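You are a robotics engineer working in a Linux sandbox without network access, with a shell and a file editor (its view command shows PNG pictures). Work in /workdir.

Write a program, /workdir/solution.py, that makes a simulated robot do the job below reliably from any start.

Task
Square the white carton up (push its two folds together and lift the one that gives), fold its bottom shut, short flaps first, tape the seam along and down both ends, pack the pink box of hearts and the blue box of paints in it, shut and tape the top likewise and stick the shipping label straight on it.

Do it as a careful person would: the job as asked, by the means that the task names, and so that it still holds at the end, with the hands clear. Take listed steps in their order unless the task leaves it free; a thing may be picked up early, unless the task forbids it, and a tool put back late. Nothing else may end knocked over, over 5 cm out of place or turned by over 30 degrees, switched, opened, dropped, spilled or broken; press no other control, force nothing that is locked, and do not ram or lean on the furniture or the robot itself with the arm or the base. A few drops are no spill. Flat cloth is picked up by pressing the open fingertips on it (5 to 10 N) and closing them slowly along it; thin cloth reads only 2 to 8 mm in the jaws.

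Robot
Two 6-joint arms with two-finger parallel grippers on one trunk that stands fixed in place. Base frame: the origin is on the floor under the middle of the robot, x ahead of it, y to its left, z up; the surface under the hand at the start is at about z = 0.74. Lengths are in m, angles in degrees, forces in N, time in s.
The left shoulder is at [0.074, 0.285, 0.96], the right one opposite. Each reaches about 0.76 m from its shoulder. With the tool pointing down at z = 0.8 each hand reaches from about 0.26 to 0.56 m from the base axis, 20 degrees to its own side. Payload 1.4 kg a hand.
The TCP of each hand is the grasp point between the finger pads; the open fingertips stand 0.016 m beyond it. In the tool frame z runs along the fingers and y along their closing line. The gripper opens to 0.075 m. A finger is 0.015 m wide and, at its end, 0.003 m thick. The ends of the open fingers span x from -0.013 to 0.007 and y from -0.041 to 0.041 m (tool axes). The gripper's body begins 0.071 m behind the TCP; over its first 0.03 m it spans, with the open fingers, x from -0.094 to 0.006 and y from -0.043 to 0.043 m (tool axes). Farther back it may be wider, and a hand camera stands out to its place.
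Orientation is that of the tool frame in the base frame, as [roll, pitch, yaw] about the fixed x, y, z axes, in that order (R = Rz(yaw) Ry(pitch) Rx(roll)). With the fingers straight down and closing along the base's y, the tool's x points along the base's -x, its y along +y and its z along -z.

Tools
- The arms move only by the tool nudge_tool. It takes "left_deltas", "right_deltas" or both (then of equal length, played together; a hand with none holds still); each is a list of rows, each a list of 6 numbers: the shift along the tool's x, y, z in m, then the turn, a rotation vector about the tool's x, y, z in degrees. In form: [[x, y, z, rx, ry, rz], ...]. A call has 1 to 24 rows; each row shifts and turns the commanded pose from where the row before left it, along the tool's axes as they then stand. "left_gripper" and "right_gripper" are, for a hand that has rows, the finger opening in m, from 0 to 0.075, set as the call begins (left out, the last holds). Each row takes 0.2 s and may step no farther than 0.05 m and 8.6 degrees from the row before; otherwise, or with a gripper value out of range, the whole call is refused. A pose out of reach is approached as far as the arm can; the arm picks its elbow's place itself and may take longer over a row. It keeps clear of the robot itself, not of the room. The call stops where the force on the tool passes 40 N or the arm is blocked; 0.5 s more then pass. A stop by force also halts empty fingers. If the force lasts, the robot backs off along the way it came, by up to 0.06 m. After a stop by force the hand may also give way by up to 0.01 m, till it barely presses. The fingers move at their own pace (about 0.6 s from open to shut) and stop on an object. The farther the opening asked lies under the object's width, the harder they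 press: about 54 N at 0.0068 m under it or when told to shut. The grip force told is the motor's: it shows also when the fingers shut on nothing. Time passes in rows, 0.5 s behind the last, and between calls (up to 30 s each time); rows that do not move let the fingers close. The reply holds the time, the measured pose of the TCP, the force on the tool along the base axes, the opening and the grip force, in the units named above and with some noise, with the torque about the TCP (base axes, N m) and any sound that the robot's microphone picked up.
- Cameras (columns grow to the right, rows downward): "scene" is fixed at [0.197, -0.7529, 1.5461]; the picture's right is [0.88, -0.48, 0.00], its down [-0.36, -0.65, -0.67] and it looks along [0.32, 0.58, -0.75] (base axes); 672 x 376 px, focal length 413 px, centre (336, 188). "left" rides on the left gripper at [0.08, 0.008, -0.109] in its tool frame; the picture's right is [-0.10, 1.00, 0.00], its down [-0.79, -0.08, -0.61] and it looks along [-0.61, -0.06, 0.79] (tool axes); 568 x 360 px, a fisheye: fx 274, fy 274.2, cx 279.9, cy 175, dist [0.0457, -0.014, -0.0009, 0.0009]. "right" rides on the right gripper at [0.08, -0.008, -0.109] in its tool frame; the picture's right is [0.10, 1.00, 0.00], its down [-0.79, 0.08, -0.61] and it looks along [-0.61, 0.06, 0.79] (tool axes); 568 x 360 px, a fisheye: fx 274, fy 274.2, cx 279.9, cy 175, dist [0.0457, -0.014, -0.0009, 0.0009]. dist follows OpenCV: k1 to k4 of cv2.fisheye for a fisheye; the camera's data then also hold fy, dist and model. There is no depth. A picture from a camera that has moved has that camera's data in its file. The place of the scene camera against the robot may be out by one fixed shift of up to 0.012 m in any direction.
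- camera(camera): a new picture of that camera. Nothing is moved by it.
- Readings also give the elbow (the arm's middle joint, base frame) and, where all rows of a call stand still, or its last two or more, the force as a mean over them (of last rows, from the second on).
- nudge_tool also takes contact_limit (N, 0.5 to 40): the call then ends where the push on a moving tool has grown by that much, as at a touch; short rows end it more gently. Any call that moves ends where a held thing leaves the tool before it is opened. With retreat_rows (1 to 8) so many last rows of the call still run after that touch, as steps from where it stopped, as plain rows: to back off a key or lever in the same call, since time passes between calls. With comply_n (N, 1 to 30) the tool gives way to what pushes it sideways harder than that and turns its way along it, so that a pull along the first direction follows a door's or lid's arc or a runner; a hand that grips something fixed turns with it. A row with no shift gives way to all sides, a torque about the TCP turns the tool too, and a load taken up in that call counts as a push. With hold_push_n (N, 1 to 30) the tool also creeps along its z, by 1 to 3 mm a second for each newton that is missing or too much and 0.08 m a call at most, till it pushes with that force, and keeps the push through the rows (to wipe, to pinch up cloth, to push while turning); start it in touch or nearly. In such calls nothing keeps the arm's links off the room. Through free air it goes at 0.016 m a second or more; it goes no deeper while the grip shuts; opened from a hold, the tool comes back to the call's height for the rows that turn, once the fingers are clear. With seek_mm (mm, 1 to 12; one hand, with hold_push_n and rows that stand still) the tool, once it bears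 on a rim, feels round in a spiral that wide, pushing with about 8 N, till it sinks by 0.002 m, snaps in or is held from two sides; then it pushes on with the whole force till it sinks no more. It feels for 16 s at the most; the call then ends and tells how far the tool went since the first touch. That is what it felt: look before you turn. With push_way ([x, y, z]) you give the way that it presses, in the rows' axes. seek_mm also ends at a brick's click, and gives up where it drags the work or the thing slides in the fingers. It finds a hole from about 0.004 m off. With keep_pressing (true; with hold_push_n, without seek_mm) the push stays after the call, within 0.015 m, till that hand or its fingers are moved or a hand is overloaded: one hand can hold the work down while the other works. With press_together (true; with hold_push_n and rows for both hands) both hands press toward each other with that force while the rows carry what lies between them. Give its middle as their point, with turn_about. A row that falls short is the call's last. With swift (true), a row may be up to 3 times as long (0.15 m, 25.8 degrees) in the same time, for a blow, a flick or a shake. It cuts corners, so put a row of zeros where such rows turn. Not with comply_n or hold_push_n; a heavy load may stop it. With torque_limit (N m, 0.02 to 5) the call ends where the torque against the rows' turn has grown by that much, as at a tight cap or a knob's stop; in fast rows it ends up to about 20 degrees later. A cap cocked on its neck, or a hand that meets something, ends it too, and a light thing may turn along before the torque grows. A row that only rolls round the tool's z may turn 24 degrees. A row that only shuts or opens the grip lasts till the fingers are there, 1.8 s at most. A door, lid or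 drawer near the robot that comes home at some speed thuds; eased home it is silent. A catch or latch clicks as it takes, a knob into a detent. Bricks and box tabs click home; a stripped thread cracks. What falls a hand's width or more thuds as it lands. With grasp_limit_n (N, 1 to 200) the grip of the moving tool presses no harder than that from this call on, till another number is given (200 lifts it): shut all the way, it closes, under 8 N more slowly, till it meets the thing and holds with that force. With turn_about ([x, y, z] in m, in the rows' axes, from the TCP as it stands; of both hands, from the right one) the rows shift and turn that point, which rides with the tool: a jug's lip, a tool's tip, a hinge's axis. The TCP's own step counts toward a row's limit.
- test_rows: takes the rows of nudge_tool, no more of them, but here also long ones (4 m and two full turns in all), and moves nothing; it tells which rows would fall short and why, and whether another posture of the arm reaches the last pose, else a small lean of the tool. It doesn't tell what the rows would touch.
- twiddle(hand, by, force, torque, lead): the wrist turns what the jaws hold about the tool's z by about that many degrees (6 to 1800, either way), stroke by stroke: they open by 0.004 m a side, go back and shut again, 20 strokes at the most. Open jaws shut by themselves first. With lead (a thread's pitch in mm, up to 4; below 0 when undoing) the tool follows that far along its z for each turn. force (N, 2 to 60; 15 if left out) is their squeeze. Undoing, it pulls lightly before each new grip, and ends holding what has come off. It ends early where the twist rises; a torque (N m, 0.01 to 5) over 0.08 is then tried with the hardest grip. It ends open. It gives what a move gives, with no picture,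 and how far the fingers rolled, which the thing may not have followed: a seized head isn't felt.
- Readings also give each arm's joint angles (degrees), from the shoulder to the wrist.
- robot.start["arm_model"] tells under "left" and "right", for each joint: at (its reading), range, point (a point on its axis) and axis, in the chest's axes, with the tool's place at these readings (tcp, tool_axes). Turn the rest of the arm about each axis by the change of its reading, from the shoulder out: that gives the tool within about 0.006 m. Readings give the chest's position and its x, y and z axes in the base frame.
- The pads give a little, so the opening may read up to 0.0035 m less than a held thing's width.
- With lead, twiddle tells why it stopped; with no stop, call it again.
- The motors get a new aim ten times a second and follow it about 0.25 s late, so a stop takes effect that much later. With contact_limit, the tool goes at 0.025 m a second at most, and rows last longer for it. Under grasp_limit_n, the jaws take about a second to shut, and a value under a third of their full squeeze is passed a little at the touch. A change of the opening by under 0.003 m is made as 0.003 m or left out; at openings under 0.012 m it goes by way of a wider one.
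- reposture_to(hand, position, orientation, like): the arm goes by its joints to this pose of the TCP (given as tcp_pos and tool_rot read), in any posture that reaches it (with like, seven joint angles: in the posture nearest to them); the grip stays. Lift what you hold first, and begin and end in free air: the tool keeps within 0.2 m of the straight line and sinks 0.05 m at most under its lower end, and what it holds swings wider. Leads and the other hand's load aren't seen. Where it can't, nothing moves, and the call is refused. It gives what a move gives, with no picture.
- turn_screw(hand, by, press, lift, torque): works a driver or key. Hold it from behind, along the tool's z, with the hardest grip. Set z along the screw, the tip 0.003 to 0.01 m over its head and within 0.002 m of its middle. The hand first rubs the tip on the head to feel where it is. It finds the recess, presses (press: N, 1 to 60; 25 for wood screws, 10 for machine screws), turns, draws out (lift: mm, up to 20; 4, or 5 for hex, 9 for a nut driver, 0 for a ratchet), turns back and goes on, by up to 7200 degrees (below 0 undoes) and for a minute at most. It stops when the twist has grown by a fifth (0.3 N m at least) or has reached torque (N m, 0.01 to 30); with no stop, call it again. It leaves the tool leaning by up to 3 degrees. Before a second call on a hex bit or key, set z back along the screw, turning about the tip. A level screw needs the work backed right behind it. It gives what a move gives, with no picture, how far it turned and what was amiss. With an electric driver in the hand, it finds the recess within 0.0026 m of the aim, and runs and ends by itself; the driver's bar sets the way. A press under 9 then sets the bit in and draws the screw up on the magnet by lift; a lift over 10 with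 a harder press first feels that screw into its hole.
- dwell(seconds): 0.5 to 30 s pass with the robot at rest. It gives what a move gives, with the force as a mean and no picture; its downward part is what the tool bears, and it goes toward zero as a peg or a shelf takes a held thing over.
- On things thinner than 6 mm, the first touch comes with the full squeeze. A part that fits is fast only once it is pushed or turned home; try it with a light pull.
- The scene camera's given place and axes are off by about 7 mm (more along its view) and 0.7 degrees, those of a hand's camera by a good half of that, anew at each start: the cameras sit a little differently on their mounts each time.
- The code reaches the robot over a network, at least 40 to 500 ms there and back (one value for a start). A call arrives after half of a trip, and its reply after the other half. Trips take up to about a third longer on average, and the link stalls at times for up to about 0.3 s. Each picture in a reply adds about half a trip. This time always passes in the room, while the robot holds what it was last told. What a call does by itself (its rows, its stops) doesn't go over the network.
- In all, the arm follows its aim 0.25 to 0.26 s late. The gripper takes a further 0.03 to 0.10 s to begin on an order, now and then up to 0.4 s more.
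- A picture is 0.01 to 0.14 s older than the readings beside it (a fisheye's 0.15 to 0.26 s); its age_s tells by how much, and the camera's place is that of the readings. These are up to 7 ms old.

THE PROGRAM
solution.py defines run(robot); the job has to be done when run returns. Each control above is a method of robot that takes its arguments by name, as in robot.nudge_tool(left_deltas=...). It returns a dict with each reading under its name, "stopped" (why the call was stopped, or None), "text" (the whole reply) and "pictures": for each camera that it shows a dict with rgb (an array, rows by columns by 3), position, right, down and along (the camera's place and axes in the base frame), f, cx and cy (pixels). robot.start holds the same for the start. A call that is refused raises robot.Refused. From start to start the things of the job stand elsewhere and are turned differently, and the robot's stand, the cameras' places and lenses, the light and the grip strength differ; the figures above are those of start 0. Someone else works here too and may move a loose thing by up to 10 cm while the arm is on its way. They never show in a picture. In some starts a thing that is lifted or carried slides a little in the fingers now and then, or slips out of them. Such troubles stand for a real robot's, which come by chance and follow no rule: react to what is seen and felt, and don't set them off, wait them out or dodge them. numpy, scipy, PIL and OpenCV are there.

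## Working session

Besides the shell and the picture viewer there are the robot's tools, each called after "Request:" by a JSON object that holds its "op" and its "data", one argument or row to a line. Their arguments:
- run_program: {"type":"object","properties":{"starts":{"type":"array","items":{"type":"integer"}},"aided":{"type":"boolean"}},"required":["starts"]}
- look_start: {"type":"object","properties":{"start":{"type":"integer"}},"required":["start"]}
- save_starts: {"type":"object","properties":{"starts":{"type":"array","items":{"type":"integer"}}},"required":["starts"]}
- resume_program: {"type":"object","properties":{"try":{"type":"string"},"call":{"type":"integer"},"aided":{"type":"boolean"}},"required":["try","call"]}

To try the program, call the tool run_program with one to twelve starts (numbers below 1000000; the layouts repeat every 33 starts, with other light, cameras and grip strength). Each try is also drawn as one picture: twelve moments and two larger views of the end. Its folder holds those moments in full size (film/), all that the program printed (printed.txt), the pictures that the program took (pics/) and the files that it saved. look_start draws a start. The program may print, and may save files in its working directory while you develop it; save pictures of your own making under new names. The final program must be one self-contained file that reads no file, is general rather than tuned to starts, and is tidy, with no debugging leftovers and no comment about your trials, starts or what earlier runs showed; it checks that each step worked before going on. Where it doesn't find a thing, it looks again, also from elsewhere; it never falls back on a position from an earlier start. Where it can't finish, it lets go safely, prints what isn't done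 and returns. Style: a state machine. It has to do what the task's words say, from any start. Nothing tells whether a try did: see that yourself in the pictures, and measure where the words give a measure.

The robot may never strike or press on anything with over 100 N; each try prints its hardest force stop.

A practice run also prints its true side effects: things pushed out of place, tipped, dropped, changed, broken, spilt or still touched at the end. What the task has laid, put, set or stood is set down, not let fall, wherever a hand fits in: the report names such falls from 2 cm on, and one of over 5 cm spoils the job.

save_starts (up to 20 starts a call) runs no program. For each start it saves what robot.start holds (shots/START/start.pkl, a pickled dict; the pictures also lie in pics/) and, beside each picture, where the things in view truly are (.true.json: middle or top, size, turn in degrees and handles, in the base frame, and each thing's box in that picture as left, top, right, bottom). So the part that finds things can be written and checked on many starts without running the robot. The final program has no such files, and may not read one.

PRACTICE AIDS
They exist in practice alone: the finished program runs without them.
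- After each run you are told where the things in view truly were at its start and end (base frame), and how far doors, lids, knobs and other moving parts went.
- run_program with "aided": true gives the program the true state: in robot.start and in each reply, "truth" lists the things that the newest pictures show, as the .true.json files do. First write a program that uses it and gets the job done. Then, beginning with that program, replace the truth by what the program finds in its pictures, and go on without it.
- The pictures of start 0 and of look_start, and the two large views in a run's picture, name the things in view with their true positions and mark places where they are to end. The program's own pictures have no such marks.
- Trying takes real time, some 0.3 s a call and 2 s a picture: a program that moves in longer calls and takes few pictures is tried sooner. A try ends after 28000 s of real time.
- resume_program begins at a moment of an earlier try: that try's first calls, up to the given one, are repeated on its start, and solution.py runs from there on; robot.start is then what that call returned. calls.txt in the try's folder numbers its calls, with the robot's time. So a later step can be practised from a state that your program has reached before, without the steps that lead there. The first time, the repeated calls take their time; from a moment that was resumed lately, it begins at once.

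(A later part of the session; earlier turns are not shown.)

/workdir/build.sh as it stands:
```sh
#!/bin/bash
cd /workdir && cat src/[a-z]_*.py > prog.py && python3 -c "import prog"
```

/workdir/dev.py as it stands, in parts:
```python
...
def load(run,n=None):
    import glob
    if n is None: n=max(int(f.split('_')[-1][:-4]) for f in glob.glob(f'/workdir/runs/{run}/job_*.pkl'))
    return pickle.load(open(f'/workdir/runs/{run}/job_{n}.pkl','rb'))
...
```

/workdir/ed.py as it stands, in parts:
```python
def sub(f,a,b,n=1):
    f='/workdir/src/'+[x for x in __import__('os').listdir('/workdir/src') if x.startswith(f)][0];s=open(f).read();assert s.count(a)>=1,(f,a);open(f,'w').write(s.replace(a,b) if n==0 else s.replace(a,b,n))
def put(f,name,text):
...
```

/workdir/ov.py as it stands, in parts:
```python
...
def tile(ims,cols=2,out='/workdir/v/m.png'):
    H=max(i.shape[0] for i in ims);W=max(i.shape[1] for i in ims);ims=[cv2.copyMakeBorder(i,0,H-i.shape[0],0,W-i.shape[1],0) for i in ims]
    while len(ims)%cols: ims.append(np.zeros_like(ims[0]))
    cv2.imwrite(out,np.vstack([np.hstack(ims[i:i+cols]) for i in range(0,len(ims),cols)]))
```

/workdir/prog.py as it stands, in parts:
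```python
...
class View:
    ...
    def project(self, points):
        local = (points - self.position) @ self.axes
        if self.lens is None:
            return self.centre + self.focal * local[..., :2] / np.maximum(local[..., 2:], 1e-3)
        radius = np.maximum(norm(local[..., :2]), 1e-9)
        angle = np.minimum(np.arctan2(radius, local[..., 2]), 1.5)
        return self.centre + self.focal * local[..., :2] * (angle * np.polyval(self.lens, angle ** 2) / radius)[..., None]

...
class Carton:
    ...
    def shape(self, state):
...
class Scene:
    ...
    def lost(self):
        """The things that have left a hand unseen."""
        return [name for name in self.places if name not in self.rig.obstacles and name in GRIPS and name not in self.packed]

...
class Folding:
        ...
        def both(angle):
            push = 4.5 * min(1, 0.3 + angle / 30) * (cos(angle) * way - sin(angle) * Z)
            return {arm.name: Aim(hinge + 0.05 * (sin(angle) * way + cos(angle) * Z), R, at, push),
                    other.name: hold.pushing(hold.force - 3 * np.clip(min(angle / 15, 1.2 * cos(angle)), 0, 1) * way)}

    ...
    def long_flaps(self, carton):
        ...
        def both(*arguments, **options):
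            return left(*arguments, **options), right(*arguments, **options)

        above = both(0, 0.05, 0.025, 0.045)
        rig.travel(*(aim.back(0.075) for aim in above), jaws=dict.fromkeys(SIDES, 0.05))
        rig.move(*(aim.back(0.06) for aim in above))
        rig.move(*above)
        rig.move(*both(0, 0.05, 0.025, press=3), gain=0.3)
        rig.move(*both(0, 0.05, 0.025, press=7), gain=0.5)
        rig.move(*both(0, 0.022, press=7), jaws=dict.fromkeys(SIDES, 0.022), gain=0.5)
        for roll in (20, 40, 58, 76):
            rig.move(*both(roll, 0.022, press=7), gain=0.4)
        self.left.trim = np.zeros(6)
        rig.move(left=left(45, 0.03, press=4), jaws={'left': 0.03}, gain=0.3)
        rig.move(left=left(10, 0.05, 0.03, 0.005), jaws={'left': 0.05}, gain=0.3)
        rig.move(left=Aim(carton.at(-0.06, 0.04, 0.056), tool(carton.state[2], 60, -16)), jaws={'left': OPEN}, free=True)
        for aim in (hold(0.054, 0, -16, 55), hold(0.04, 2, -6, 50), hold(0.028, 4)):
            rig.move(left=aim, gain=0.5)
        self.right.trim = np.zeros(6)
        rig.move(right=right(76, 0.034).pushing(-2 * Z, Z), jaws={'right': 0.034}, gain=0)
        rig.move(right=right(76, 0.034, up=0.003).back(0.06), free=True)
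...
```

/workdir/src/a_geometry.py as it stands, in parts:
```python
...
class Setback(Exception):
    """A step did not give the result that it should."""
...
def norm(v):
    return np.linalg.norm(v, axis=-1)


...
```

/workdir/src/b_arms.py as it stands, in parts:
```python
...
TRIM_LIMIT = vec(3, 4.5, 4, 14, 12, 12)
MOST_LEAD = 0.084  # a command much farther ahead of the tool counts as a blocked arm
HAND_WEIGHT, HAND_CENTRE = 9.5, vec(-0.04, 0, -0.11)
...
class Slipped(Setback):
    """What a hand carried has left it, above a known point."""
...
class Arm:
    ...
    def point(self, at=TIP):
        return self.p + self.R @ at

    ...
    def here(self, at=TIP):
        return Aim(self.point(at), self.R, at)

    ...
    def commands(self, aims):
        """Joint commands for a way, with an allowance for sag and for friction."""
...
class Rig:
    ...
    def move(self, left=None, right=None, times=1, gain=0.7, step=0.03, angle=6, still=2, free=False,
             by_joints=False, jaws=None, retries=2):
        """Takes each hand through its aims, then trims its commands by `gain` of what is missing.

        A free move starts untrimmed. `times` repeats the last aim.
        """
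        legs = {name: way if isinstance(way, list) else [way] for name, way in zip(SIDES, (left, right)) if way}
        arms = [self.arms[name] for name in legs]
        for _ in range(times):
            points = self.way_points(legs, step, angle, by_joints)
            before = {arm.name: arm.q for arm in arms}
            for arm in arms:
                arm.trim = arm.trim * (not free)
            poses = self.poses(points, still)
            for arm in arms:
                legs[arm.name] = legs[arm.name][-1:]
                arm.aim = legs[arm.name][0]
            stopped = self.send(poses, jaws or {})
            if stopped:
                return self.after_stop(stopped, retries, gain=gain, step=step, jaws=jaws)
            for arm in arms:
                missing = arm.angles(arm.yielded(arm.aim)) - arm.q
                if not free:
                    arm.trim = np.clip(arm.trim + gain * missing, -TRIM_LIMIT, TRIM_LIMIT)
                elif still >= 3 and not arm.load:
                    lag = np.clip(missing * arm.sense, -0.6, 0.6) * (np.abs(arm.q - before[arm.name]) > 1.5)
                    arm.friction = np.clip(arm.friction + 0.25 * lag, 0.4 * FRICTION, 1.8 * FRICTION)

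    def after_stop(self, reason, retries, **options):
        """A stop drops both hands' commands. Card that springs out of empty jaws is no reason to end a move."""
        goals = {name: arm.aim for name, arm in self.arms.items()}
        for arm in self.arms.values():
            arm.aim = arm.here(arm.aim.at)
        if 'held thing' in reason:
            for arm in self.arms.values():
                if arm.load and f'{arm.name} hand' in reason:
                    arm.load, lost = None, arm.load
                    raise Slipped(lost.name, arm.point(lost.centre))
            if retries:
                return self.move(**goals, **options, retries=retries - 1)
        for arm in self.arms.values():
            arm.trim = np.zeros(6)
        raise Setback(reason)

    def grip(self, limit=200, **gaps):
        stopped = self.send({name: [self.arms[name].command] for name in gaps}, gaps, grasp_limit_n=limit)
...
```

```bash
cd /workdir && sed -n 72,130p src/e_things.py && cat start0/pics/000_scene.true.json 2>/dev/null | head -c 300; ls shots/9 shots/9/* | head; python3 - <<'E'
import json,glob
for f in sorted(glob.glob('/workdir/shots/9/**/*.true.json',recursive=True))[:3]:
    d=json.load(open(f))
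    d=d if isinstance(d,list) else d.get('things',d)
    for t in d:
        if 'label' in t['name'] or 'feed' in t['name']: print(f[-30:],t)
E
```

```text
    return posed(GUN_FACES + GUN_HEIGHT * Z, place)


def find_gun(views, allowed):
    def core(along, across):
        radius = np.hypot(along - GUN_ROLL[0], across - GUN_ROLL[1])
        return 2.0 * (radius < 0.036) - (radius < 0.054)

    layers = [('red', GUN_HEIGHT + 0.026, core),
              ('red', GUN_HEIGHT + 0.012, lambda along, across: rectangle(0.12, 0.026)(along + 0.038, across))]
    return fit(gun_shape, search(views, layers, 0.15, allowed, range(0, 360, 5)), (0.008, 0.008, 5), views, 'red')


def label_shape(z):
    return lambda place: posed(box_faces((*-LABEL[:2] / 2, z), (*LABEL[:2] / 2, z))[-1:], place)


def find_label(views, allowed):
    """The label on its feeder: its middle, and the bearing from its free end into the feeder."""
    z = TABLE + FEEDER[2]

    def surround(along, across):
        return within(along - FEEDER_BEHIND_LABEL, across, *FEEDER[1::-1]) - 2.0 * within(along, across, *LABEL[:2])

    layers = [('white', z, rectangle(*LABEL[:2])), ('dark', z, surround)]
    return fit(label_shape(z), search(views, layers, 0.12, allowed, range(-75, 76, 5)), (0.008, 0.008, 6), views, 'white')


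def find_table(views):
    """Where the wooden table begins ahead of the robot, and where it ends on the left."""
    grid = table_grid(TABLE, 0.004)
    warmth, weight = fused(views, lambda view: view.rgb @ np.float32([1, 0, -0.6]), grid)
    xs, ys = grid[0, :, 0], grid[:, 0, 1]
    ahead = np.median(warmth[np.abs(ys + 0.1) < 0.45], 0)
    front = xs[2 + np.argmax((ahead[4:] - ahead[:-4]) * (xs[2:-2] < 0.42) * (xs[2:-2] > 0.14))]
    redness = fused(views, lambda view: view.rgb @ np.float32([1, -1, 0]), grid)[0]
    across = np.median(redness[:, np.abs(xs - front - 0.17) < 0.15], 1)
    return front, ys[3 + np.argmax((across[:-6] - across[6:]) * (ys[3:-3] > 0.25))]


def find_leaflet(marks, things):
    """A block round the marks that stand above the table and belong to none of the things."""
    above = (marks[:, 2] > TABLE + 0.02) & (marks[:, 2] < TABLE + 0.2) & (np.abs(marks[:, 0] - 0.72) < 0.2)
    marks = marks[above & (np.abs(marks[:, 1] + 0.2) < 0.45) & np.all([b.distance(marks) > 0.03 for b in things], 0)]
    for reach in (0.3, 0.28):
        marks = marks[norm((marks - np.median(marks, 0)) * vec(2.5, 1, 0)) < reach]
    bearing = -np.degrees(np.linalg.lstsq(np.c_[marks[:, 1:], np.ones(len(marks))], marks[:, 0], rcond=None)[0][0])
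    low, high = np.percentile(marks @ turn(Z, bearing), [2, 98], axis=0) + np.outer([-1, 1], vec(0.025, 0.05, 0))
    return Block(at_height(turn(Z, bearing) @ (low + high) / 2, TABLE), at_height(high - low, 0.54), bearing)


FINDERS = {'sheet': find_sheet, 'gun': find_gun, 'label': find_label, **{name: partial(find_box, name) for name in BOXES}}

# The size of the block that each thing fills, and the shift of its middle from the thing's place.
ROOM = {'sheet': (SHEET, ZERO), 'gun': (vec(0.31, 0.125, 0.058), vec(0.055, 0.016, 0)),
        'label': (FEEDER + 0.02 * X, (FEEDER_BEHIND_LABEL - 0.01) * X), **{name: (BOXES[name][0], ZERO) for name in BOXES}}
shots/9/start.pkl

shots/9:
pics
start.pkl

shots/9/pics:
000_left.json
000_left.png
000_left.true.json
hots/9/pics/000_left.true.json {'name': 'shipping label', 'centre': [0.655, 0.244, 0.815], 'size': [0.06, 0.1, 0.0], 'yaw': -65.0, 'tilt': 0, 'foot_top_z': [0.814, 0.816], 'box': [274, 212, 331, 252]}
hots/9/pics/000_left.true.json {'name': 'label feeder', 'centre': [0.685, 0.258, 0.777], 'size': [0.12, 0.118, 0.075], 'yaw': -65.0, 'tilt': 0, 'foot_top_z': [0.74, 0.815], 'box': [270, 187, 354, 264]}
ots/9/pics/000_right.true.json {'name': 'shipping label', 'centre': [0.655, 0.244, 0.815], 'size': [0.06, 0.1, 0.0], 'yaw': -65.0, 'tilt': 0, 'foot_top_z': [0.814, 0.816], 'box': [402, 290, 422, 310]}
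ots/9/pics/000_right.true.json {'name': 'label feeder', 'centre': [0.685, 0.258, 0.777], 'size': [0.12, 0.118, 0.075], 'yaw': -65.0, 'tilt': 0, 'foot_top_z': [0.74, 0.815], 'box': [393, 278, 436, 319]}
ots/9/pics/000_scene.true.json {'name': 'shipping label', 'centre': [0.655, 0.244, 0.815], 'size': [0.06, 0.1, 0.0], 'yaw': -65.0, 'tilt': 0, 'foot_top_z': [0.814, 0.816], 'box': [329, 143, 367, 164]}
ots/9/pics/000_scene.true.json {'name': 'label feeder', 'centre': [0.685, 0.258, 0.777], 'size': [0.12, 0.118, 0.075], 'yaw': -65.0, 'tilt': 0, 'foot_top_z': [0.74, 0.815], 'box': [330, 136, 384, 185]}
```

```bash
cd /workdir && cat ov.py show.py | head -70; python3 - <<'E'
import json,glob,os
for s in sorted(os.listdir('/workdir/shots'),key=int):
    for f in glob.glob(f'/workdir/shots/{s}/pics/000_scene.true.json'):
        d=json.load(open(f));d=d if isinstance(d,list) else d.get('things',d)
        for t in d:
            if t['name']=='shipping label': print(s,t['centre'][:2],round(t['yaw']+90),end=' | ')
E
```

```text
from dev import *
def ortho(V,z,step=0.002):
    g=table_grid(z,step);tot=np.zeros(g.shape,np.float32);w=np.zeros(g.shape[:2],np.float32)
    for v in V:
        px=v.project(g);s=v.sample(v.free,px)*np.float32(unit(v.position-g)[...,2]**2);tot+=s[...,None]*v.sample(v.rgb,px);w+=s
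    return (tot/np.maximum(w,1e-3)[...,None])[...,::-1].astype(np.uint8)
def up(im): return np.ascontiguousarray(np.swapaxes(im,0,1)[::-1,::-1])
def like(V,c,z,step=0.002): return cv2.cvtColor((fused(V,c,table_grid(z,step))[0]*255).astype(np.uint8),cv2.COLOR_GRAY2BGR)
def overlay(v,shapes,scale=1.5,col=(0,200,0)):
    im=cv2.resize(v.rgb[...,::-1],None,fx=scale,fy=scale,interpolation=cv2.INTER_CUBIC)
    for f in shapes:
        p=edge_points(f,np.ceil(norm(np.roll(f,-1,1)-f).ravel()/0.005+1e-6).astype(int))[0]
        for u in v.project(p):
            if np.abs(u).max()<2000: cv2.circle(im,tuple(((u+0.5)*scale-0.5).round().astype(int)),0,col,-1)
    cv2.putText(im,f"{getattr(v,'n','')} {v.camera}",(4,14),0,0.5,(0,255,255),1)
    return im
def tile(ims,cols=2,out='/workdir/v/m.png'):
    H=max(i.shape[0] for i in ims);W=max(i.shape[1] for i in ims);ims=[cv2.copyMakeBorder(i,0,H-i.shape[0],0,W-i.shape[1],0) for i in ims]
    while len(ims)%cols: ims.append(np.zeros_like(ims[0]))
    cv2.imwrite(out,np.vstack([np.hstack(ims[i:i+cols]) for i in range(0,len(ims),cols)]))
from ov import *
import sys
def show(run,ns,shape=None,scale=1.1,cols=2):
    V={v.n:v for v in views(run)};tile([overlay(V[n],[shape] if shape is not None else [],scale) for n in ns],cols)
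0 [0.553, 0.025] -21 | 1 [0.62, 0.117] -5 | 2 [0.607, -0.002] 30 | 3 [0.587, 0.17] 0 | 4 [0.617, 0.244] 15 | 5 [0.514, 0.172] 5 | 6 [0.553, 0.015] -16 | 7 [0.606, 0.067] -24 | 8 [0.637, 0.17] 0 | 9 [0.655, 0.244] 25 | 10 [0.705, 0.195] 33 | 11 [0.542, 0.226] 28 | 12 [0.584, 0.172] 14 | 13 [0.627, 0.048] 15 | 14 [0.684, 0.168] 23 | 15 [0.702, 0.046] 24 | 16 [0.637, 0.07] 0 | 17 [0.645, 0.21] 23 | 18 [0.629, 0.124] 11 | 19 [0.537, 0.12] 0 | 20 [0.714, 0.042] -7 | 21 [0.683, 0.155] -14 | 22 [0.603, 0.083] 12 | 23 [0.68, -0.022] 28 | 24 [0.665, 0.065] 8 | 25 [0.563, 0.115] 0 | 26 [0.559, 0.266] -27 | 27 [0.583, 0.055] -13 | 28 [0.673, 0.068] -9 | 29 [0.652, 0.104] -4 | 30 [0.583, 0.171] 24 | 31 [0.561, 0.106] -31 | 32 [0.637, 0.07] 0 | 
```

```bash
cd /workdir && ls runs | tail -30 | tr '\n' ' '; python3 - <<'E'
from ov import *
import glob
out=[]
for run,c in (('059_start18',(0.629,0.124)),('059_start0',(0.553,0.025)),('059_start9',(0.655,0.244))):
    try: job=load(run)[0]
    except Exception as e: print(run,e);continue
    V=getattr(job,'views',None)
    if V is None: continue
    P=vec(*c,0.815)
    ok=[v for v in V if v.camera!='scene' and (np.abs(v.project(P)-[284,180])<[220,130]).all()]
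    ok.sort(key=lambda v:norm(v.position-P))
    for v in ok[:3]:
        u=v.project(P).astype(int);im=cv2.copyMakeBorder(v.rgb[...,::-1],100,100,100,100,0)[u[1]+20:u[1]+180,u[0]:u[0]+200]
        out.append(cv2.resize(im,None,fx=2.2,fy=2.2,interpolation=cv2.INTER_CUBIC))
tile(out,3)
E
```

```text
059_start17 059_start23 059_start26 059_start27 059_start9 060_start0 060_start14 060_start23 060_start27 061_start0 062_start0 063_start0 064_start0 065_start9 066_start9 067_start9 068_start9 069_start9 070_start9 071_start9 072_start9 073_start9 074_start9 075_start9 076_start9 077_start9 078_start9 079_start9 080_start9 081_start9 059_start18 max() iterable argument is empty
```

View /workdir/v/m.png

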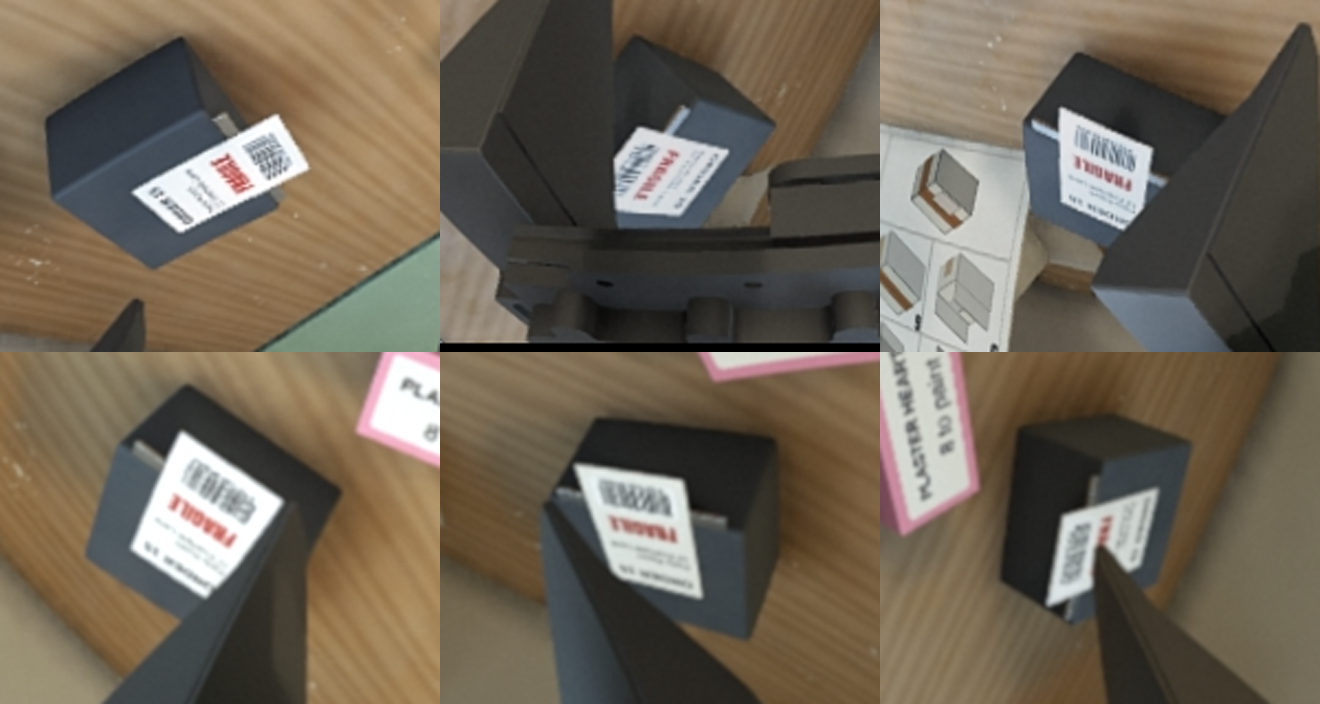

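```bash
cd /workdir && cat ed.py && python3 - <<'E'
from ed import *
sub('b','MOST_LEAD = 0.084','MOST_LEAD = 0.078')
sub('j',"""        for roll in (20, 40, 58, 76):
            rig.move(*both(roll, 0.022, press=7), gain=0.4)
""","""        for roll, press in ((20, 7), (40, 7), (58, 5.5), (76, 4.5)):
            rig.move(*both(roll, 0.022, press=press), gain=0.4)
""")
put('b','after_stop','''    def after_stop(self, reason, retries, **options):
        """A stop drops both hands' commands. Card that springs out of empty jaws, or a command that has run too far
        ahead, is no reason to end a move."""
        goals = {name: arm.aim for name, arm in self.arms.items()}
        for arm in self.arms.values():
            arm.aim = arm.here(arm.aim.at)
            if arm.load and 'held thing' in reason and f'{arm.name} hand' in reason:
                arm.load, lost = None, arm.load
                raise Slipped(lost.name, arm.point(lost.centre))
            if 'blocked' in reason and f'{arm.name} hand' in reason:
                arm.trim, retries = 0.3 * arm.trim, retries - 1
        if retries > 0 and ('held thing' in reason or 'blocked' in reason):
            return self.move(**goals, **options, retries=retries - 1)
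        for arm in self.arms.values():
            arm.trim = np.zeros(6)
        raise Setback(reason)
''')
E
./build.sh; ./rs 076_start9 335 "stop='label',most=0"
```

```text
def sub(f,a,b,n=1):
    f='/workdir/src/'+[x for x in __import__('os').listdir('/workdir/src') if x.startswith(f)][0];s=open(f).read();assert s.count(a)>=1,(f,a);open(f,'w').write(s.replace(a,b) if n==0 else s.replace(a,b,n))
def put(f,name,text):
    "replaces the function or method of that name"
    import re
    f='/workdir/src/'+[x for x in __import__('os').listdir('/workdir/src') if x.startswith(f)][0];L=open(f).read().split('\n')
    i=[k for k,l in enumerate(L) if re.match(r'\s*(def|class) '+name+r'[(:]',l)];assert len(i)==1,(name,i);i=i[0];ind=len(L[i])-len(L[i].lstrip());j=i+1
    while j<len(L) and (not L[j].strip() or len(L[j])-len(L[j].lstrip())>ind): j+=1
    while not L[j-1].strip(): j-=1
    new=text.strip('\n').split('\n') if text else []
    if not new:
        while j<len(L) and not L[j].strip(): j+=1
    open(f,'w').write('\n'.join(L[:i]+new+L[j:]))
```

Request:
{"op": "resume_program", "data": {
  "try": "076_start9",
  "call": 335,
  "aided": true
}}

```text
start 9: the program ran to its end; ended at 912 s after 155 calls; force stops 0; side effects: ro carton back top is still touched; ro gun is still touched; picture: runs/082_start9/film.png
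truly, at the start (base frame, m): pink box of hearts middle [0.503, 0.27, 0.76], turned 41.0 degrees; white carton inside top [0.473, -0.012, 0.813], turned -112.0 degrees; blue box of paints middle [0.37, 0.251, 0.757], turned -12.0 degrees; shipping label middle [0.655, 0.244, 0.815], turned -65.0 degrees; white carton back bottom flap middle [0.381, -0.126, 0.751], turned to 0.0 degrees (shut 90.0, open 0.0); white carton right bottom flap middle [0.374, -0.155, 0.744], turned to -0.0 degrees (shut 90.0, open 0.0); white carton front bottom flap middle [0.434, 0.004, 0.742], turned to 0.0 degrees (shut 90.0, open 0.0); white carton left bottom flap middle [0.449, 0.03, 0.748], turned to 0.0 degrees (shut 90.0, open 0.0); white carton back wall middle [0.461, -0.158, 0.751], turned to 178.0 degrees (shut 90.0, open 0.0); white carton right wall middle [0.45, -0.187, 0.744], turned to 2.0 degrees (shut 90.0, open 0.0); white carton left wall middle [0.526, -0.001, 0.748], turned to 2.0 degrees (shut 90.0, open 0.0); white carton back top flap middle [0.541, -0.191, 0.751], turned to 0.0 degrees (shut 90.0, open 0.0); white carton right top flap middle [0.526, -0.217, 0.744], turned to -0.0 degrees (shut 90.0, open 0.0); white carton front top flap middle [0.594, -0.061, 0.742], turned to 0.0 degrees (shut 90.0, open 0.0); white carton left top flap middle [0.602, -0.032, 0.748], turned to 0.0 degrees (shut 90.0, open 0.0); label feeder middle [0.685, 0.258, 0.777], turned -65.0 degrees
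truly, at the end (base frame, m): white carton middle [0.5, -0.085, 0.792], turned -91.0 degrees; blue box of paints middle [0.425, -0.085, 0.805], turned -2.0 degrees; shipping label middle [0.655, 0.244, 0.815], turned -65.0 degrees; white carton back top flap middle [0.392, -0.088, 0.843], turned to 90.3 degrees (shut 90.0, open 0.0); white carton back wall middle [0.356, -0.087, 0.792], turned to 91.6 degrees (shut 90.0, open 0.0); red tape gun middle [0.441, 0.126, 0.938], turned -91.0 degrees; white carton right top flap middle [0.426, -0.152, 0.839], turned to 90.0 degrees (shut 90.0, open 0.0); white carton left top flap middle [0.43, -0.02, 0.839], turned to 90.0 degrees (shut 90.0, open 0.0); white carton front top flap middle [0.464, -0.085, 0.843], turned to 90.3 degrees (shut 90.0, open 0.0); white carton right wall middle [0.427, -0.188, 0.792], turned to 88.4 degrees (shut 90.0, open 0.0); white carton left wall middle [0.429, 0.016, 0.792], turned to 88.4 degrees (shut 90.0, open 0.0); white carton right bottom flap middle [0.426, -0.152, 0.745], turned to 89.7 degrees (shut 90.0, open 0.0); label feeder middle [0.685, 0.258, 0.777], turned -65.0 degrees
truly, parts that move: white carton back bottom flap turns from 90 (shut) to 0 (open) degrees: 0 at the start, 0 to 90 on the way, 90 at the end; white carton right bottom flap turns from 90 (shut) to 0 (open) degrees: -0 at the start, -0 to 89.8 on the way, 89.7 at the end; white carton front bottom flap turns from 90 (shut) to 0 (open) degrees: 0 at the start, 0 to 90.2 on the way, 90.1 at the end; white carton left bottom flap turns from 90 (shut) to 0 (open) degrees: 0 at the start, 0 to 89.8 on the way, 89.7 at the end; white carton back wall turns from 90 (shut) to 0 (open) degrees: 178 at the start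, 91.6 to 178 on the way, 91.6 at the end; white carton right wall turns from 90 (shut) to 0 (open) degrees: 2 at the start, 2 to 88.4 on the way, 88.4 at the end; white carton left wall turns from 90 (shut) to 0 (open) degrees: 2 at the start, 2 to 88.4 on the way, 88.4 at the end; white carton back top flap turns from 90 (shut) to 0 (open) degrees: 0 at the start, 0 to 90.3 on the way, 90.3 at the end
```

```bash
cd /workdir; ./lt 424 500 082_start9 | cut -c1-215
```

```text
#424 long_flaps:1859 l e[3 -1 4] 1d F[-1 0 -5] R5 g50 r e[-4 1 2] 1d F[1 0 -3] R6 g50 Lt=102 Rt=100 |500 -81 792 y-93
#425 long_flaps:1860 l e[4 -2 5] 1d F[-1 0 -9] R8 g50 L58/6 r e[-3 0 0] 2d F[2 0 -7] R8 g50 Lt=103 Rt=103 |500 -81 792 y-93
#426 long_flaps:1861 l e[-2 -6 4] 1d F[0 2 -8] R8 g22 L53/6 r e[1 0 1] 1d F[1 -1 -5] R9 g22 Bt=6 Lt=103 Rt=103 |500 -81 792 y-93
#427 long_flaps:1863 l e[-3 -3 2] 3d F[1 0 -10] R9 g24 L53/6 r e[1 2 -1] 2d F[0 -2 -6] R8 g22 Bt=8 Ft=11 Lt=103 Rt=103 |500 -78 792 y-92
#428 long_flaps:1863 l e[3 1 2] 1d F[0 0 -9] R7 g20 L60/6 r e[1 3 -3] 1d F[1 -2 -6] R8 g20 Bt=24 Ft=26 Lt=102 Rt=102 |502 -73 792 y-89
#429 long_flaps:1863 l e[3 1 2] 1d F[0 1 -7] R6 g20 L53/6 r e[2 3 -3] 3d F[0 -4 -3] R8 g21 Bt=35 Ft=39 Lt=100 Rt=101 |503 -72 792 y-89
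#430 long_flaps:1863 l e[4 2 2] 2d F[-2 2 -4] R7 g20 L62/5 r e[7 4 0] 10d F[-3 -8 -1] R14 g20 Bt=44 Ft=55 Lt=99 Rt=103 |505 -72 792 y-89 t89
#431 long_flaps:1865 l e[9 3 3] 3d F[-2 0 -4] R5 g30 L43/5 Bt=46 Ft=26 Lt=101 Rt=98 |510 -73 792 y-89
#432 long_flaps:1866 l e[-2 -2 9] 1d F[0 0 -2] R6 g50 Bt=46 Ft=26 Lt=86 Rt=98 |510 -73 792 y-89
#433 long_flaps:1867 l e[-2 2 -6] 1d F[0 0 0] R2 g75 Bt=46 Ft=25 Lt=86 Rt=98 |510 -73 792 y-89
#434 long_flaps:1869 l e[21 8 1] 4d F[-3 -1 -1] R6 g75 Bt=46 Ft=33 Lt=87 Rt=98 |510 -73 792 y-89
#435 long_flaps:1869 l e[13 2 7] 3d F[-3 -2 -3] R3 g75 Bt=46 Ft=41 Lt=87 Rt=98 |510 -73 792 y-89
#436 long_flaps:1869 l e[8 -1 15] 2d F[-2 -3 -8] R9 g75 L55/5 Bt=46 Ft=45 Lt=88 Rt=98 |510 -73 792 y-89
#437 long_flaps:1871 r e[10 4 -1] 4d F[-2 -2 -4] R8 g33 Bt=45 Ft=47 Lt=88 Rt=96 |509 -74 793 y-89
#438 long_flaps:1872 r e[-2 2 1] 0d F[0 -1 0] R3 g34 Bt=44 Ft=48 Lt=88 Rt=88 |500 -85 792 y-91
#439 press_flaps:1773 l e[1 -8 16] 3d F[-1 -1 -10] R13 g60 L72/5 Bt=57 Ft=57 Lt=88 Rt=88 |500 -86 792 y-91
#440 press_flaps:1773 l e[-6 -4 3] 2d F[-1 -1 -12] R13 g44 L76/6 Bt=89 |500 -86 792 y-91
#441 press_flaps:1774 l e[-6 -6 7] 2d F[-1 0 -13] R13 g44 L78/7 Bt=89 |500 -86 792 y-91
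#442 press_flaps:1774 l e[-5 -4 7] 2d F[-1 0 -13] R12 g44 L77/7 Bt=89 |500 -86 792 y-91
#443 long_flaps:1875 l e[-1 -3 2] 1d F[0 0 -1] R1 g75 Bt=55 Ft=59 Lt=88 Rt=88 |500 -86 792 y-91
#444 long_flaps:1876 l e[0 0 0] 0d F[0 0 0] R1 g75 Bt=48 Ft=49 Lt=88 Rt=88 |500 -86 792 y-91
   fit card slr s0.83 [437,-92,-92,91,88,88,50,47] +- [0.3,0.8,0.3,0.7]
#448 831s fold_long_flaps:2071 l e[2 0 0] 0d F[0 0 0] R3 g75 Bt=48 Ft=49 Lt=88 Rt=88 |500 -86 792 y-91
== #448 831s take_gun
#450 pick:1402 r e[0 0 4] 1d F[0 0 -1] R5 g60 Bt=48 Lt=88 Rt=88 |500 -86 792 y-91
#453 r e[-3 2 1] 0d F[0 0 -1] R1 g60 Bt=48 Lt=88 Rt=88 |500 -86 792 y-91
#454 r e[-2 1 -1] 0d F[0 0 -1] R2 g60 Bt=48 Lt=88 Rt=88 |500 -86 792 y-91
#455 r e[2 -3 3] 1d F[0 1 -1] R5 g60 Bt=48 Lt=88 |500 -86 792 y-91
#456 pick:1410 r e[0 -2 3] 0d F[1 0 -2] R5 g22 Bt=48 Lt=88 Rt=88 |500 -86 792 y-91
#457 r e[-2 2 -1] 1d F[0 0 0] R5 g22 Bt=48 Lt=88 Rt=88 |500 -86 792 y-91
== #457 847s tape
#459 hold_flaps:1917 l e[-1 -1 1] 0d F[0 0 1] R4 g75 r e[-2 1 0] 0d F[0 0 0] R4 g22 L40/7 Bt=48 Ft=49 Lt=88 Rt=88 |500 -86 792 y-91
#460 hold_flaps:1918 l e[1 2 -2] 1d F[0 0 0] R2 g75 Bt=48 Ft=49 Lt=88 Rt=88 |500 -86 792 y-91
#461 hold_flaps:1918 l e[-1 -1 -1] 0d F[0 0 0] R1 g75 Bt=48 Ft=49 Lt=88 Rt=88 |500 -86 792 y-91
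#462 hold_flaps:1919 l e[-1 4 2] 1d F[0 -1 -4] R4 g75 Bt=57 Ft=58 Lt=88 Rt=88 |500 -86 792 y-91
#463 press_flaps:1773 l e[1 -1 2] 1d F[0 0 -6] R8 g60 L51/3 Bt=76 Ft=73 Lt=89 Rt=89 |500 -86 792 y-91
#464 press_flaps:1773 l e[3 -1 2] 1d F[0 0 -9] R12 g44 L71/4 |500 -86 792 y-91
#465 press_flaps:1774 l e[3 -1 7] 1d F[0 0 -12] R13 g44 L80/6 |500 -86 792 y-91
#466 press_flaps:1774 l e[3 -1 7] 1d F[0 0 -11] R11 g44 L79/6 |500 -86 792 y-91
#467 r e[-6 1 -3] 1d F[0 0 0] R2 g22 |500 -85 792 y-91
#468 r e[2 0 0] 0d F[-3 -1 3] R4 g22 L49/7 |500 -85 792 y-91
#469 r e[1 -1 1] 0d F[0 0 0] R6 g22 |500 -85 792 y-91
#470 r e[2 -5 -1] 1d F[-2 4 2] R7 g22 L46/6 |500 -85 792 y-91 >> ['heard: rip']
#471 r e[11 -6 10] 3d F[-9 2 7] R7 g22 L54/7 |500 -85 792 y-91 >> ['heard: snap,rip']
#472 r e[4 -5 5] 1d F[-5 3 3] R7 g22 L55/7 |500 -85 792 y-91
#473 r e[0 0 1] 1d F[-5 0 4] R6 g22 L42/4 |500 -85 792 y-91
#474 r e[4 2 12] 2d F[0 0 0] R6 g22 L50/5 |500 -85 792 y-91
#475 r e[-4 5 -5] 2d F[3 2 -3] R2 g22 |500 -85 792 y-91
#476 r e[-2 3 -2] 1d F[-3 -1 -8] R8 g22 L75/9 |500 -85 792 y-91 >> ['heard: snap,rip']
#477 r e[-1 12 -1] 2d F[1 1 -11] R7 g22 L61/9 |500 -85 792 y-91 >> ['heard: rip']
#478 along_seam:1938 l e[1 2 -4] 1d F[0 0 0] R4 g44 |500 -85 792 y-91
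#480 along_seam:1939 l e[1 1 2] 0d F[0 0 0] R3 g40 |500 -85 792 y-91
#481 r e[0 14 -1] 2d F[2 0 -12] R6 g22 L53/8 |500 -85 792 y-91 >> ['heard: rip']
#482 r e[2 4 -1] 1d F[2 0 -12] R6 g22 L42/6 |500 -85 792 y-91 >> ['heard: rip']
#483 r e[2 4 1] 1d F[2 0 -10] R5 g22 |500 -85 792 y-91 >> ['heard: rip']
#484 r e[3 3 2] 1d F[1 0 -9] R6 g22 |500 -85 792 y-91 >> ['heard: rip']
#485 r e[1 -2 4] 0d F[0 0 -6] R6 g22 |500 -85 792 y-91 >> ['heard: rip']
#486 r e[2 -1 5] 1d F[0 0 -5] R8 g22 |500 -85 792 y-91
#488 down_left_wall:1946 l e[-3 1 -3] 1d F[0 0 1] R3 g40 |500 -85 792 y-91 >> ['heard: rip']
#489 down_left_wall:1947 l e[-5 6 11] 1d F[1 -3 -10] R16 g40 L56/5 |500 -85 792 y-91
#490 down_left_wall:1948 l e[-4 4 13] 1d F[-1 1 2] R17 g40 L75/7 G46/49/31/34 |500 -85 792 y-91 >> ['left hand out of reach,approached as far as the arm can: row 1 (row 1: the arm woul
!! SETBACK  a hand fell short of its way line 512
```

View /workdir/runs/082_start9/film.png

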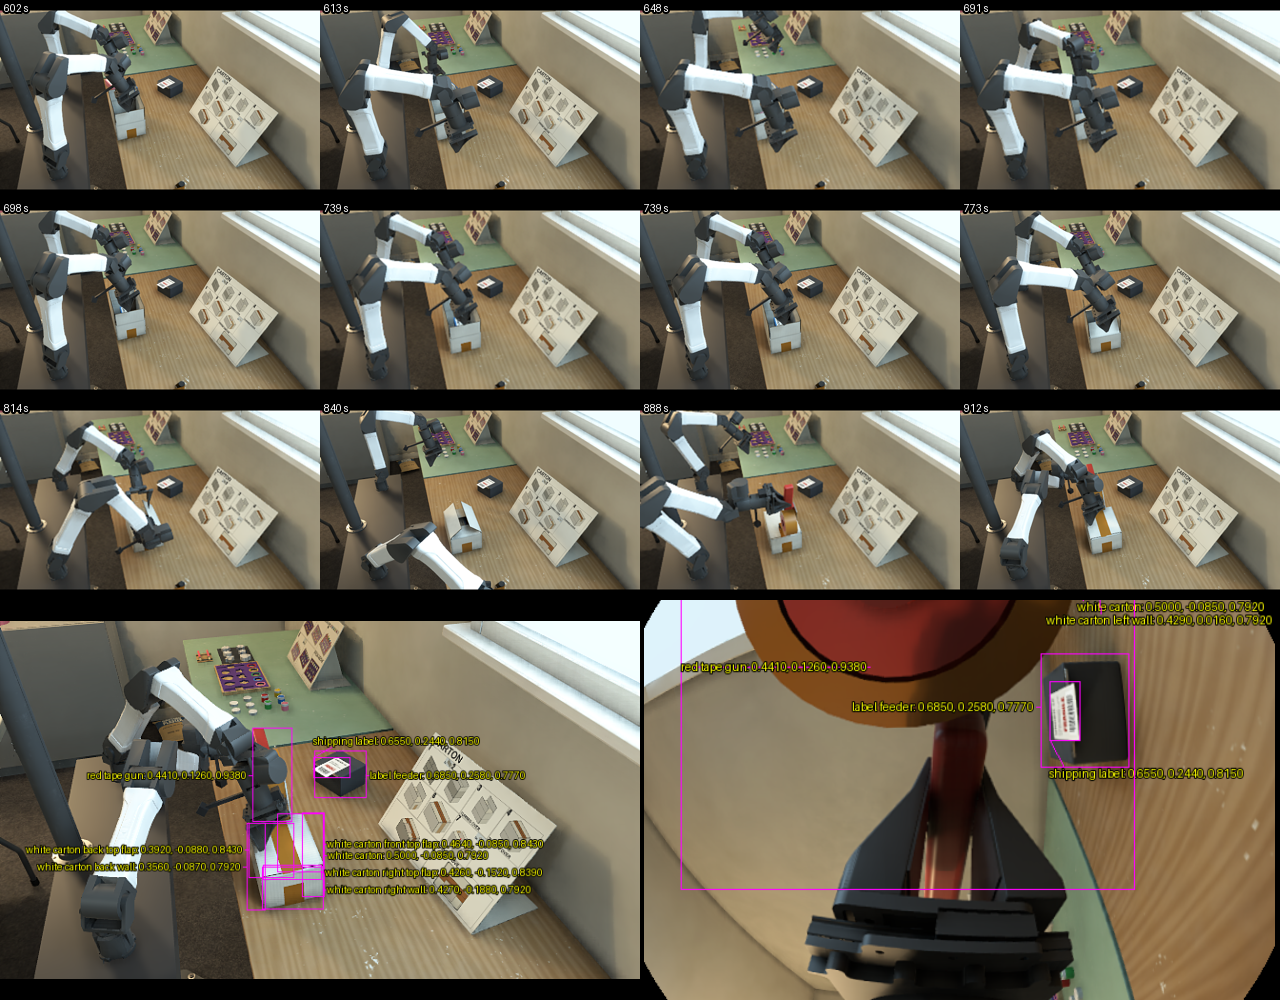

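```bash
cd /workdir && ./lg 240 268 073_start9 | grep -v "fit " | sed 's/ [BFLR][bt]=[0-9]*//g' | cut -c1-150 | head -32; ls runs/082_start9/film runs/082_start9; grep -n "" runs/082_start9/calls.txt | sed -n '468,474p' | cut -c1-200
```

```text
#240 roll:1839 r e[4 -1 6] 2d F[-3 3 1] R9 g22 L58/5 BW=92 |346 -64 861 y-88 t90 >> ['heard: rip']
#241 roll:1839 r e[1 -1 0] 1d F[-6 2 3] R7 g22 L63/7 BW=92 |346 -64 861 y-88 t90 >> ['heard: rip']
#242 roll:1839 r e[-2 0 -1] 1d F[-3 1 1] R7 g22 L57/4 BW=92 |346 -64 861 y-88 t90
#243 roll:1839 r e[4 3 13] 2d F[-2 -1 1] R6 g22 L55/4 BW=92 |346 -64 861 y-88 t90
#244 roll:1839 r e[-6 6 -11] 3d F[-5 -2 3] R5 g22 BW=92 |346 -64 861 y-88 t90
#245 roll:1839 r e[-7 -4 -5] 1d F[2 0 -11] R5 g22 L58/7 BW=92 |346 -64 861 y-88 t90 >> ['heard: rip']
#246 roll:1839 r e[1 6 -6] 1d F[-3 -1 -8] R7 g22 L58/9 BW=92 |346 -64 861 y-88 t90 >> ['heard: rip']
#247 along_seam:1868 l e[4 1 -1] 1d F[0 -1 0] R4 g55 BW=92 |346 -64 861 y-88 t90
#249 along_seam:1869 l e[2 2 3] 0d F[1 0 0] R3 g40 BW=92 |346 -64 861 y-88 t90
#250 roll:1839 r e[1 11 -6] 2d F[-3 -2 -7] R6 g22 L52/8 BW=92 |346 -64 861 y-88 t90 >> ['heard: rip']
#251 roll:1839 r e[3 5 -5] 1d F[0 0 -10] R6 g22 L42/7 BW=92 |346 -64 861 y-88 t90 >> ['heard: rip']
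#252 roll:1839 r e[1 4 -4] 1d F[0 0 -9] R6 g22 BW=92 |346 -64 861 y-88 t90 >> ['heard: rip']
#253 roll:1839 r e[1 1 -1] 1d F[0 0 -8] R5 g22 BW=92 |346 -64 861 y-88 t90 >> ['heard: rip']
#254 roll:1839 r e[0 -1 2] 0d F[0 0 -6] R5 g22 BW=92 |346 -64 861 y-88 t90 >> ['heard: rip']
#255 roll:1839 r e[1 -1 4] 0d F[0 0 -5] R6 g22 BW=92 |346 -64 861 y-88 t90 >> ['heard: rip']
#257 down_left_wall:1876 l e[-4 -1 -3] 1d F[1 0 0] R5 g40 BW=92 |346 -64 861 y-88 t90
#258 down_left_wall:1877 l e[1 5 17] 2d F[2 -3 -16] R22 g40 L94/6 BW=92-4 |352 -64 861 y-88 t90
#259 down_left_wall:1877 l e[1 5 17] 2d F[3 -4 -17] R22 g40 L94/6 BW=92-4 |353 -64 861 y-88 t90
#260 roll:1839 r e[0 -3 0] 1d F[0 1 -2] R7 g22 BW=92-5 |353 -64 861 y-88 t90
#261 roll:1839 r e[0 0 0] 1d F[0 0 -2] R7 g22 BW=92-5 |353 -64 861 y-88 t90
#262 roll:1839 r e[0 3 -5] 2d F[0 0 -2] R7 g22 BW=92-5 |353 -64 861 y-88 t90
#263 roll:1839 r e[0 -1 4] 0d F[0 -1 0] R7 g22 BW=92-5 |353 -64 861 y-88 t90
#264 roll:1839 r e[1 -5 7] 2d F[0 -5 1] R5 g22 BW=92-5 |355 -67 861 y-88 t90 >> ['heard: rip']
#265 roll:1839 r e[0 -10 9] 1d F[0 -5 0] R5 g22 BW=92-5 |356 -72 861 y-88 t90
#266 roll:1839 r e[-1 -15 5] 1d F[1 -5 0] R5 g22 BW=92-5 |357 -76 861 y-89 t90 >> ['heard: rip']
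#267 roll:1839 r e[1 -16 6] 0d F[1 -6 0] R7 g22 BW=92-5 |358 -77 861 y-89 t90 >> ['heard: rip']
#268 roll:1839 r e[1 -17 2] 0d F[1 -6 -1] R3 g22 BW=92-5 |358 -78 861 y-89 t90
runs/082_start9:
calls.txt
film
film.png
job_335.pkl
job_353.pkl
job_374.pkl
job_391.pkl
job_397.pkl
job_419.pkl
job_448.pkl
job_457.pkl
job_490.pkl
log.txt
pics
printed.txt
solution.py
views.pkl

runs/082_start9/film:
00_602s.png
01_613s.png
02_648s.png
03_691s.png
04_698s.png
05_739s.png
06_739s.png
07_773s.png
08_814s.png
09_840s.png
10_888s.png
11_912s.png
468:468 867.5 s nudge_tool
469:469 868.6 s nudge_tool
470:470 870.1 s nudge_tool
471:471 871.5 s nudge_tool
472:472 872.9 s nudge_tool
473:473 874.1 s nudge_tool
474:474 875.5 s nudge_tool
```

```bash
cd /workdir && python3 - <<'E'
import cv2,numpy as np
o=[]
for f in ('09_840s','10_888s','11_912s'):
    im=cv2.imread(f'runs/082_start9/film/{f}.png');h,w=im.shape[:2];print(im.shape)
    c=im[int(.42*h):int(.86*h),int(.33*w):int(.58*w)];o.append(cv2.resize(c,None,fx=440/c.shape[1],fy=440/c.shape[1],interpolation=cv2.INTER_CUBIC))
cv2.imwrite('v/m.png',np.hstack(o))
E
```

```text
(400, 640, 3)
(400, 640, 3)
(400, 640, 3)
```

View /workdir/v/m.png

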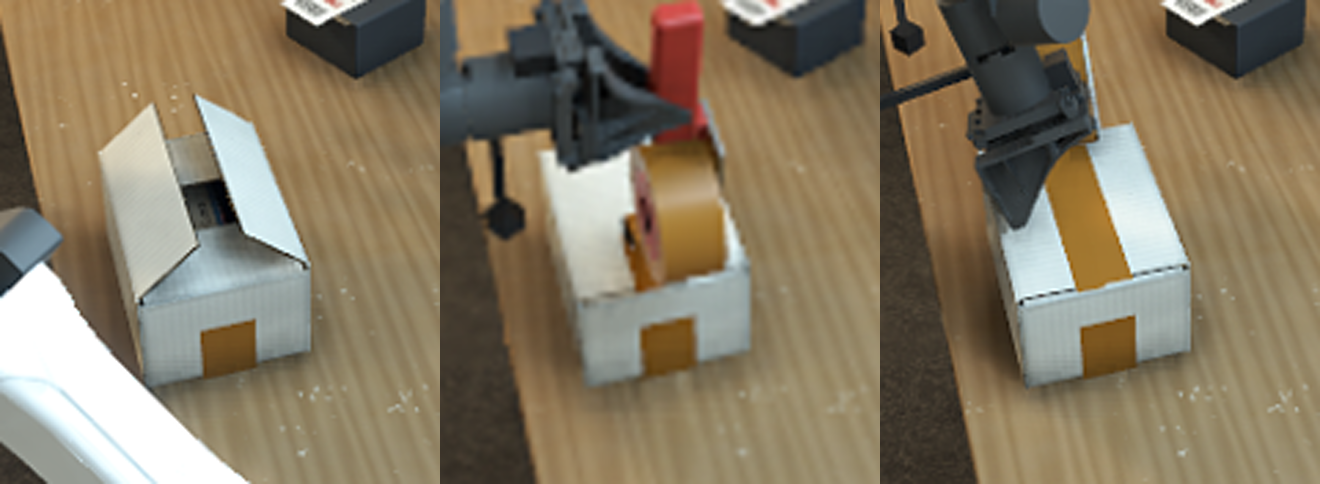

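```bash
cd /workdir && for r in 071 072 073 074 075 076 078 079; do echo $r; grep -E "up_right_wall/roll|roll:" runs/${r}_start9/log.txt 2>/dev/null| head -11 | sed 's/ [BFLR][btW]=[0-9-]*//g; s/[a-z_]*\/roll:[0-9]* //; s/ t90//; s/g22 //' | cut -c1-110 | sed -n '3,11p'; done
```

```text
071
072
073
#238 412s r e[0 0 -3] 0d F[-7 -3 6] R3 |346 -64 861 y-88
#239 413s r e[1 -1 -1] 1d F[-8 1 6] R8 L57/6 |346 -64 861 y-88
#240 414s r e[4 -1 6] 2d F[-3 3 1] R9 L58/5 |346 -64 861 y-88 >> ['heard: rip']
#241 416s r e[1 -1 0] 1d F[-6 2 3] R7 L63/7 |346 -64 861 y-88 >> ['heard: rip']
#242 417s r e[-2 0 -1] 1d F[-3 1 1] R7 L57/4 |346 -64 861 y-88
#243 418s <genexpr>r e[4 3 13] 2d F[-2 -1 1] R6 L55/4 |346 -64 861 y-88
#244 420s r e[-6 6 -11] 3d F[-5 -2 3] R5 |346 -64 861 y-88
#245 421s r e[-7 -4 -5] 1d F[2 0 -11] R5 L58/7 |346 -64 861 y-88 >> ['heard: rip']
#246 423s r e[1 6 -6] 1d F[-3 -1 -8] R7 L58/9 |346 -64 861 y-88 >> ['heard: rip']
074
#317 562s r e[-1 -2 -6] 1d F[-10 -3 8] R2 |352 -92 861 y-88
#318 564s r e[3 -4 6] 1d F[-4 3 3] R9 L58/6 |352 -92 861 y-88 >> ['heard: rip']
#319 565s r e[4 -4 9] 2d F[-5 3 2] R7 L55/7 |352 -92 861 y-88 >> ['heard: rip']
#320 566s r e[3 -4 7] 2d F[-4 3 2] R7 L54/7 |352 -92 861 y-88 >> ['heard: rip']
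#321 567s r e[5 5 11] 2d F[-5 -1 2] R5 |352 -92 861 y-88 >> ['heard: rip']
#322 569s <genexpr>r e[0 0 6] 1d F[0 0 -1] R7 L53/5 |352 -92 861 y-88
#323 570s r e[-4 5 -8] 2d F[-2 0 0] R5 |352 -92 861 y-88
#324 572s r e[-4 0 -3] 1d F[-5 -2 -7] R7 L64/9 |351 -92 861 y-88
#325 573s r e[-1 6 -4] 1d F[-2 0 -9] R6 L63/9 |352 -92 861 y-88 >> ['heard: rip']
075
076
078
079
```

```bash
cd /workdir && grep -h "out of reach" runs/0[6-8]*/log.txt | sed 's/ [BFLR][btW]=[0-9-]*//g' | cut -c1-330; grep -ho " G[0-9-]*/[0-9-]*/[0-9-]*/[0-9-]*" runs/0[7-8]*/log.txt | sort | uniq | tr '\n' ' '; cat x1.py; grep -n "test_rows" *.py | head
```

```text
#343 613s down_left_wall/roll:1866 r e[1 -3 1] 1d F[0 -1 -3] R4 g22 |357 -92 861 y-88 t90 >> ['right hand out of reach, approached as far as the arm can: row 1 (row 1: the arm would meet the other arm; short by 0.017 m and 4.0 degrees)']
#463 856s measure/look_again:1286 r e[-69 -26 -36] 25d F[0 1 0] R5 g75 L92/33 |338 -233 791 y-120 t79 >> ["right hand out of reach, approached as far as the arm can: row 6 (row 6: the arm would meet the robot's body; short by 0.003 m and 1.0 degrees)"]
#490 912s lay/down_left_wall:1948 l e[-4 4 13] 1d F[-1 1 2] R17 g40 L75/7 G46/49/31/34 |500 -85 792 y-91 t90 >> ['left hand out of reach, approached as far as the arm can: row 1 (row 1: the arm would meet the other arm; short by 0.004 m and 1.0 degrees)']
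 G46/49/31/34 from dev import *
import dev
class J(Job):
    def trial(s):
        s.rig.travel(right=rest('right'));b=s.boxes;name='pink box';home=s.scene.places[name].copy()
        for k,sq in enumerate([15,15,15,15,15,15,40,40,40,40,40,40]):
            GRIPS[name].squeeze=sq
            try:
                g,_=b.pick(name,partial(b.plan_packing,name));f=S['reply']['left_gripper_force']
                rel=b.best_grasp(name,home,0,0,0.022)[1];rel=box_grasp(name,home,0 if abs(wrap(azimuth(-g.R[:,0])-home[2]))<90 else 180,-2,0,0.022)
                b.go([g.by(0.06*Z+0.03*X),g.by(0.05*Z)],free=True)
                b.put(name,rel,home);print(k,sq,'ok',f,s.scene.places[name].round(3))
            except Slipped as e:
                print(k,sq,'slipped',S['n'],S['t']);s.rig.grip(left=OPEN);s.rig.move(left=s.left.here().by(0.04*Z),free=True);s.scene.find(name,[s.left])
def go(robot,**k): dev.go(robot,cls=J,**k)
```

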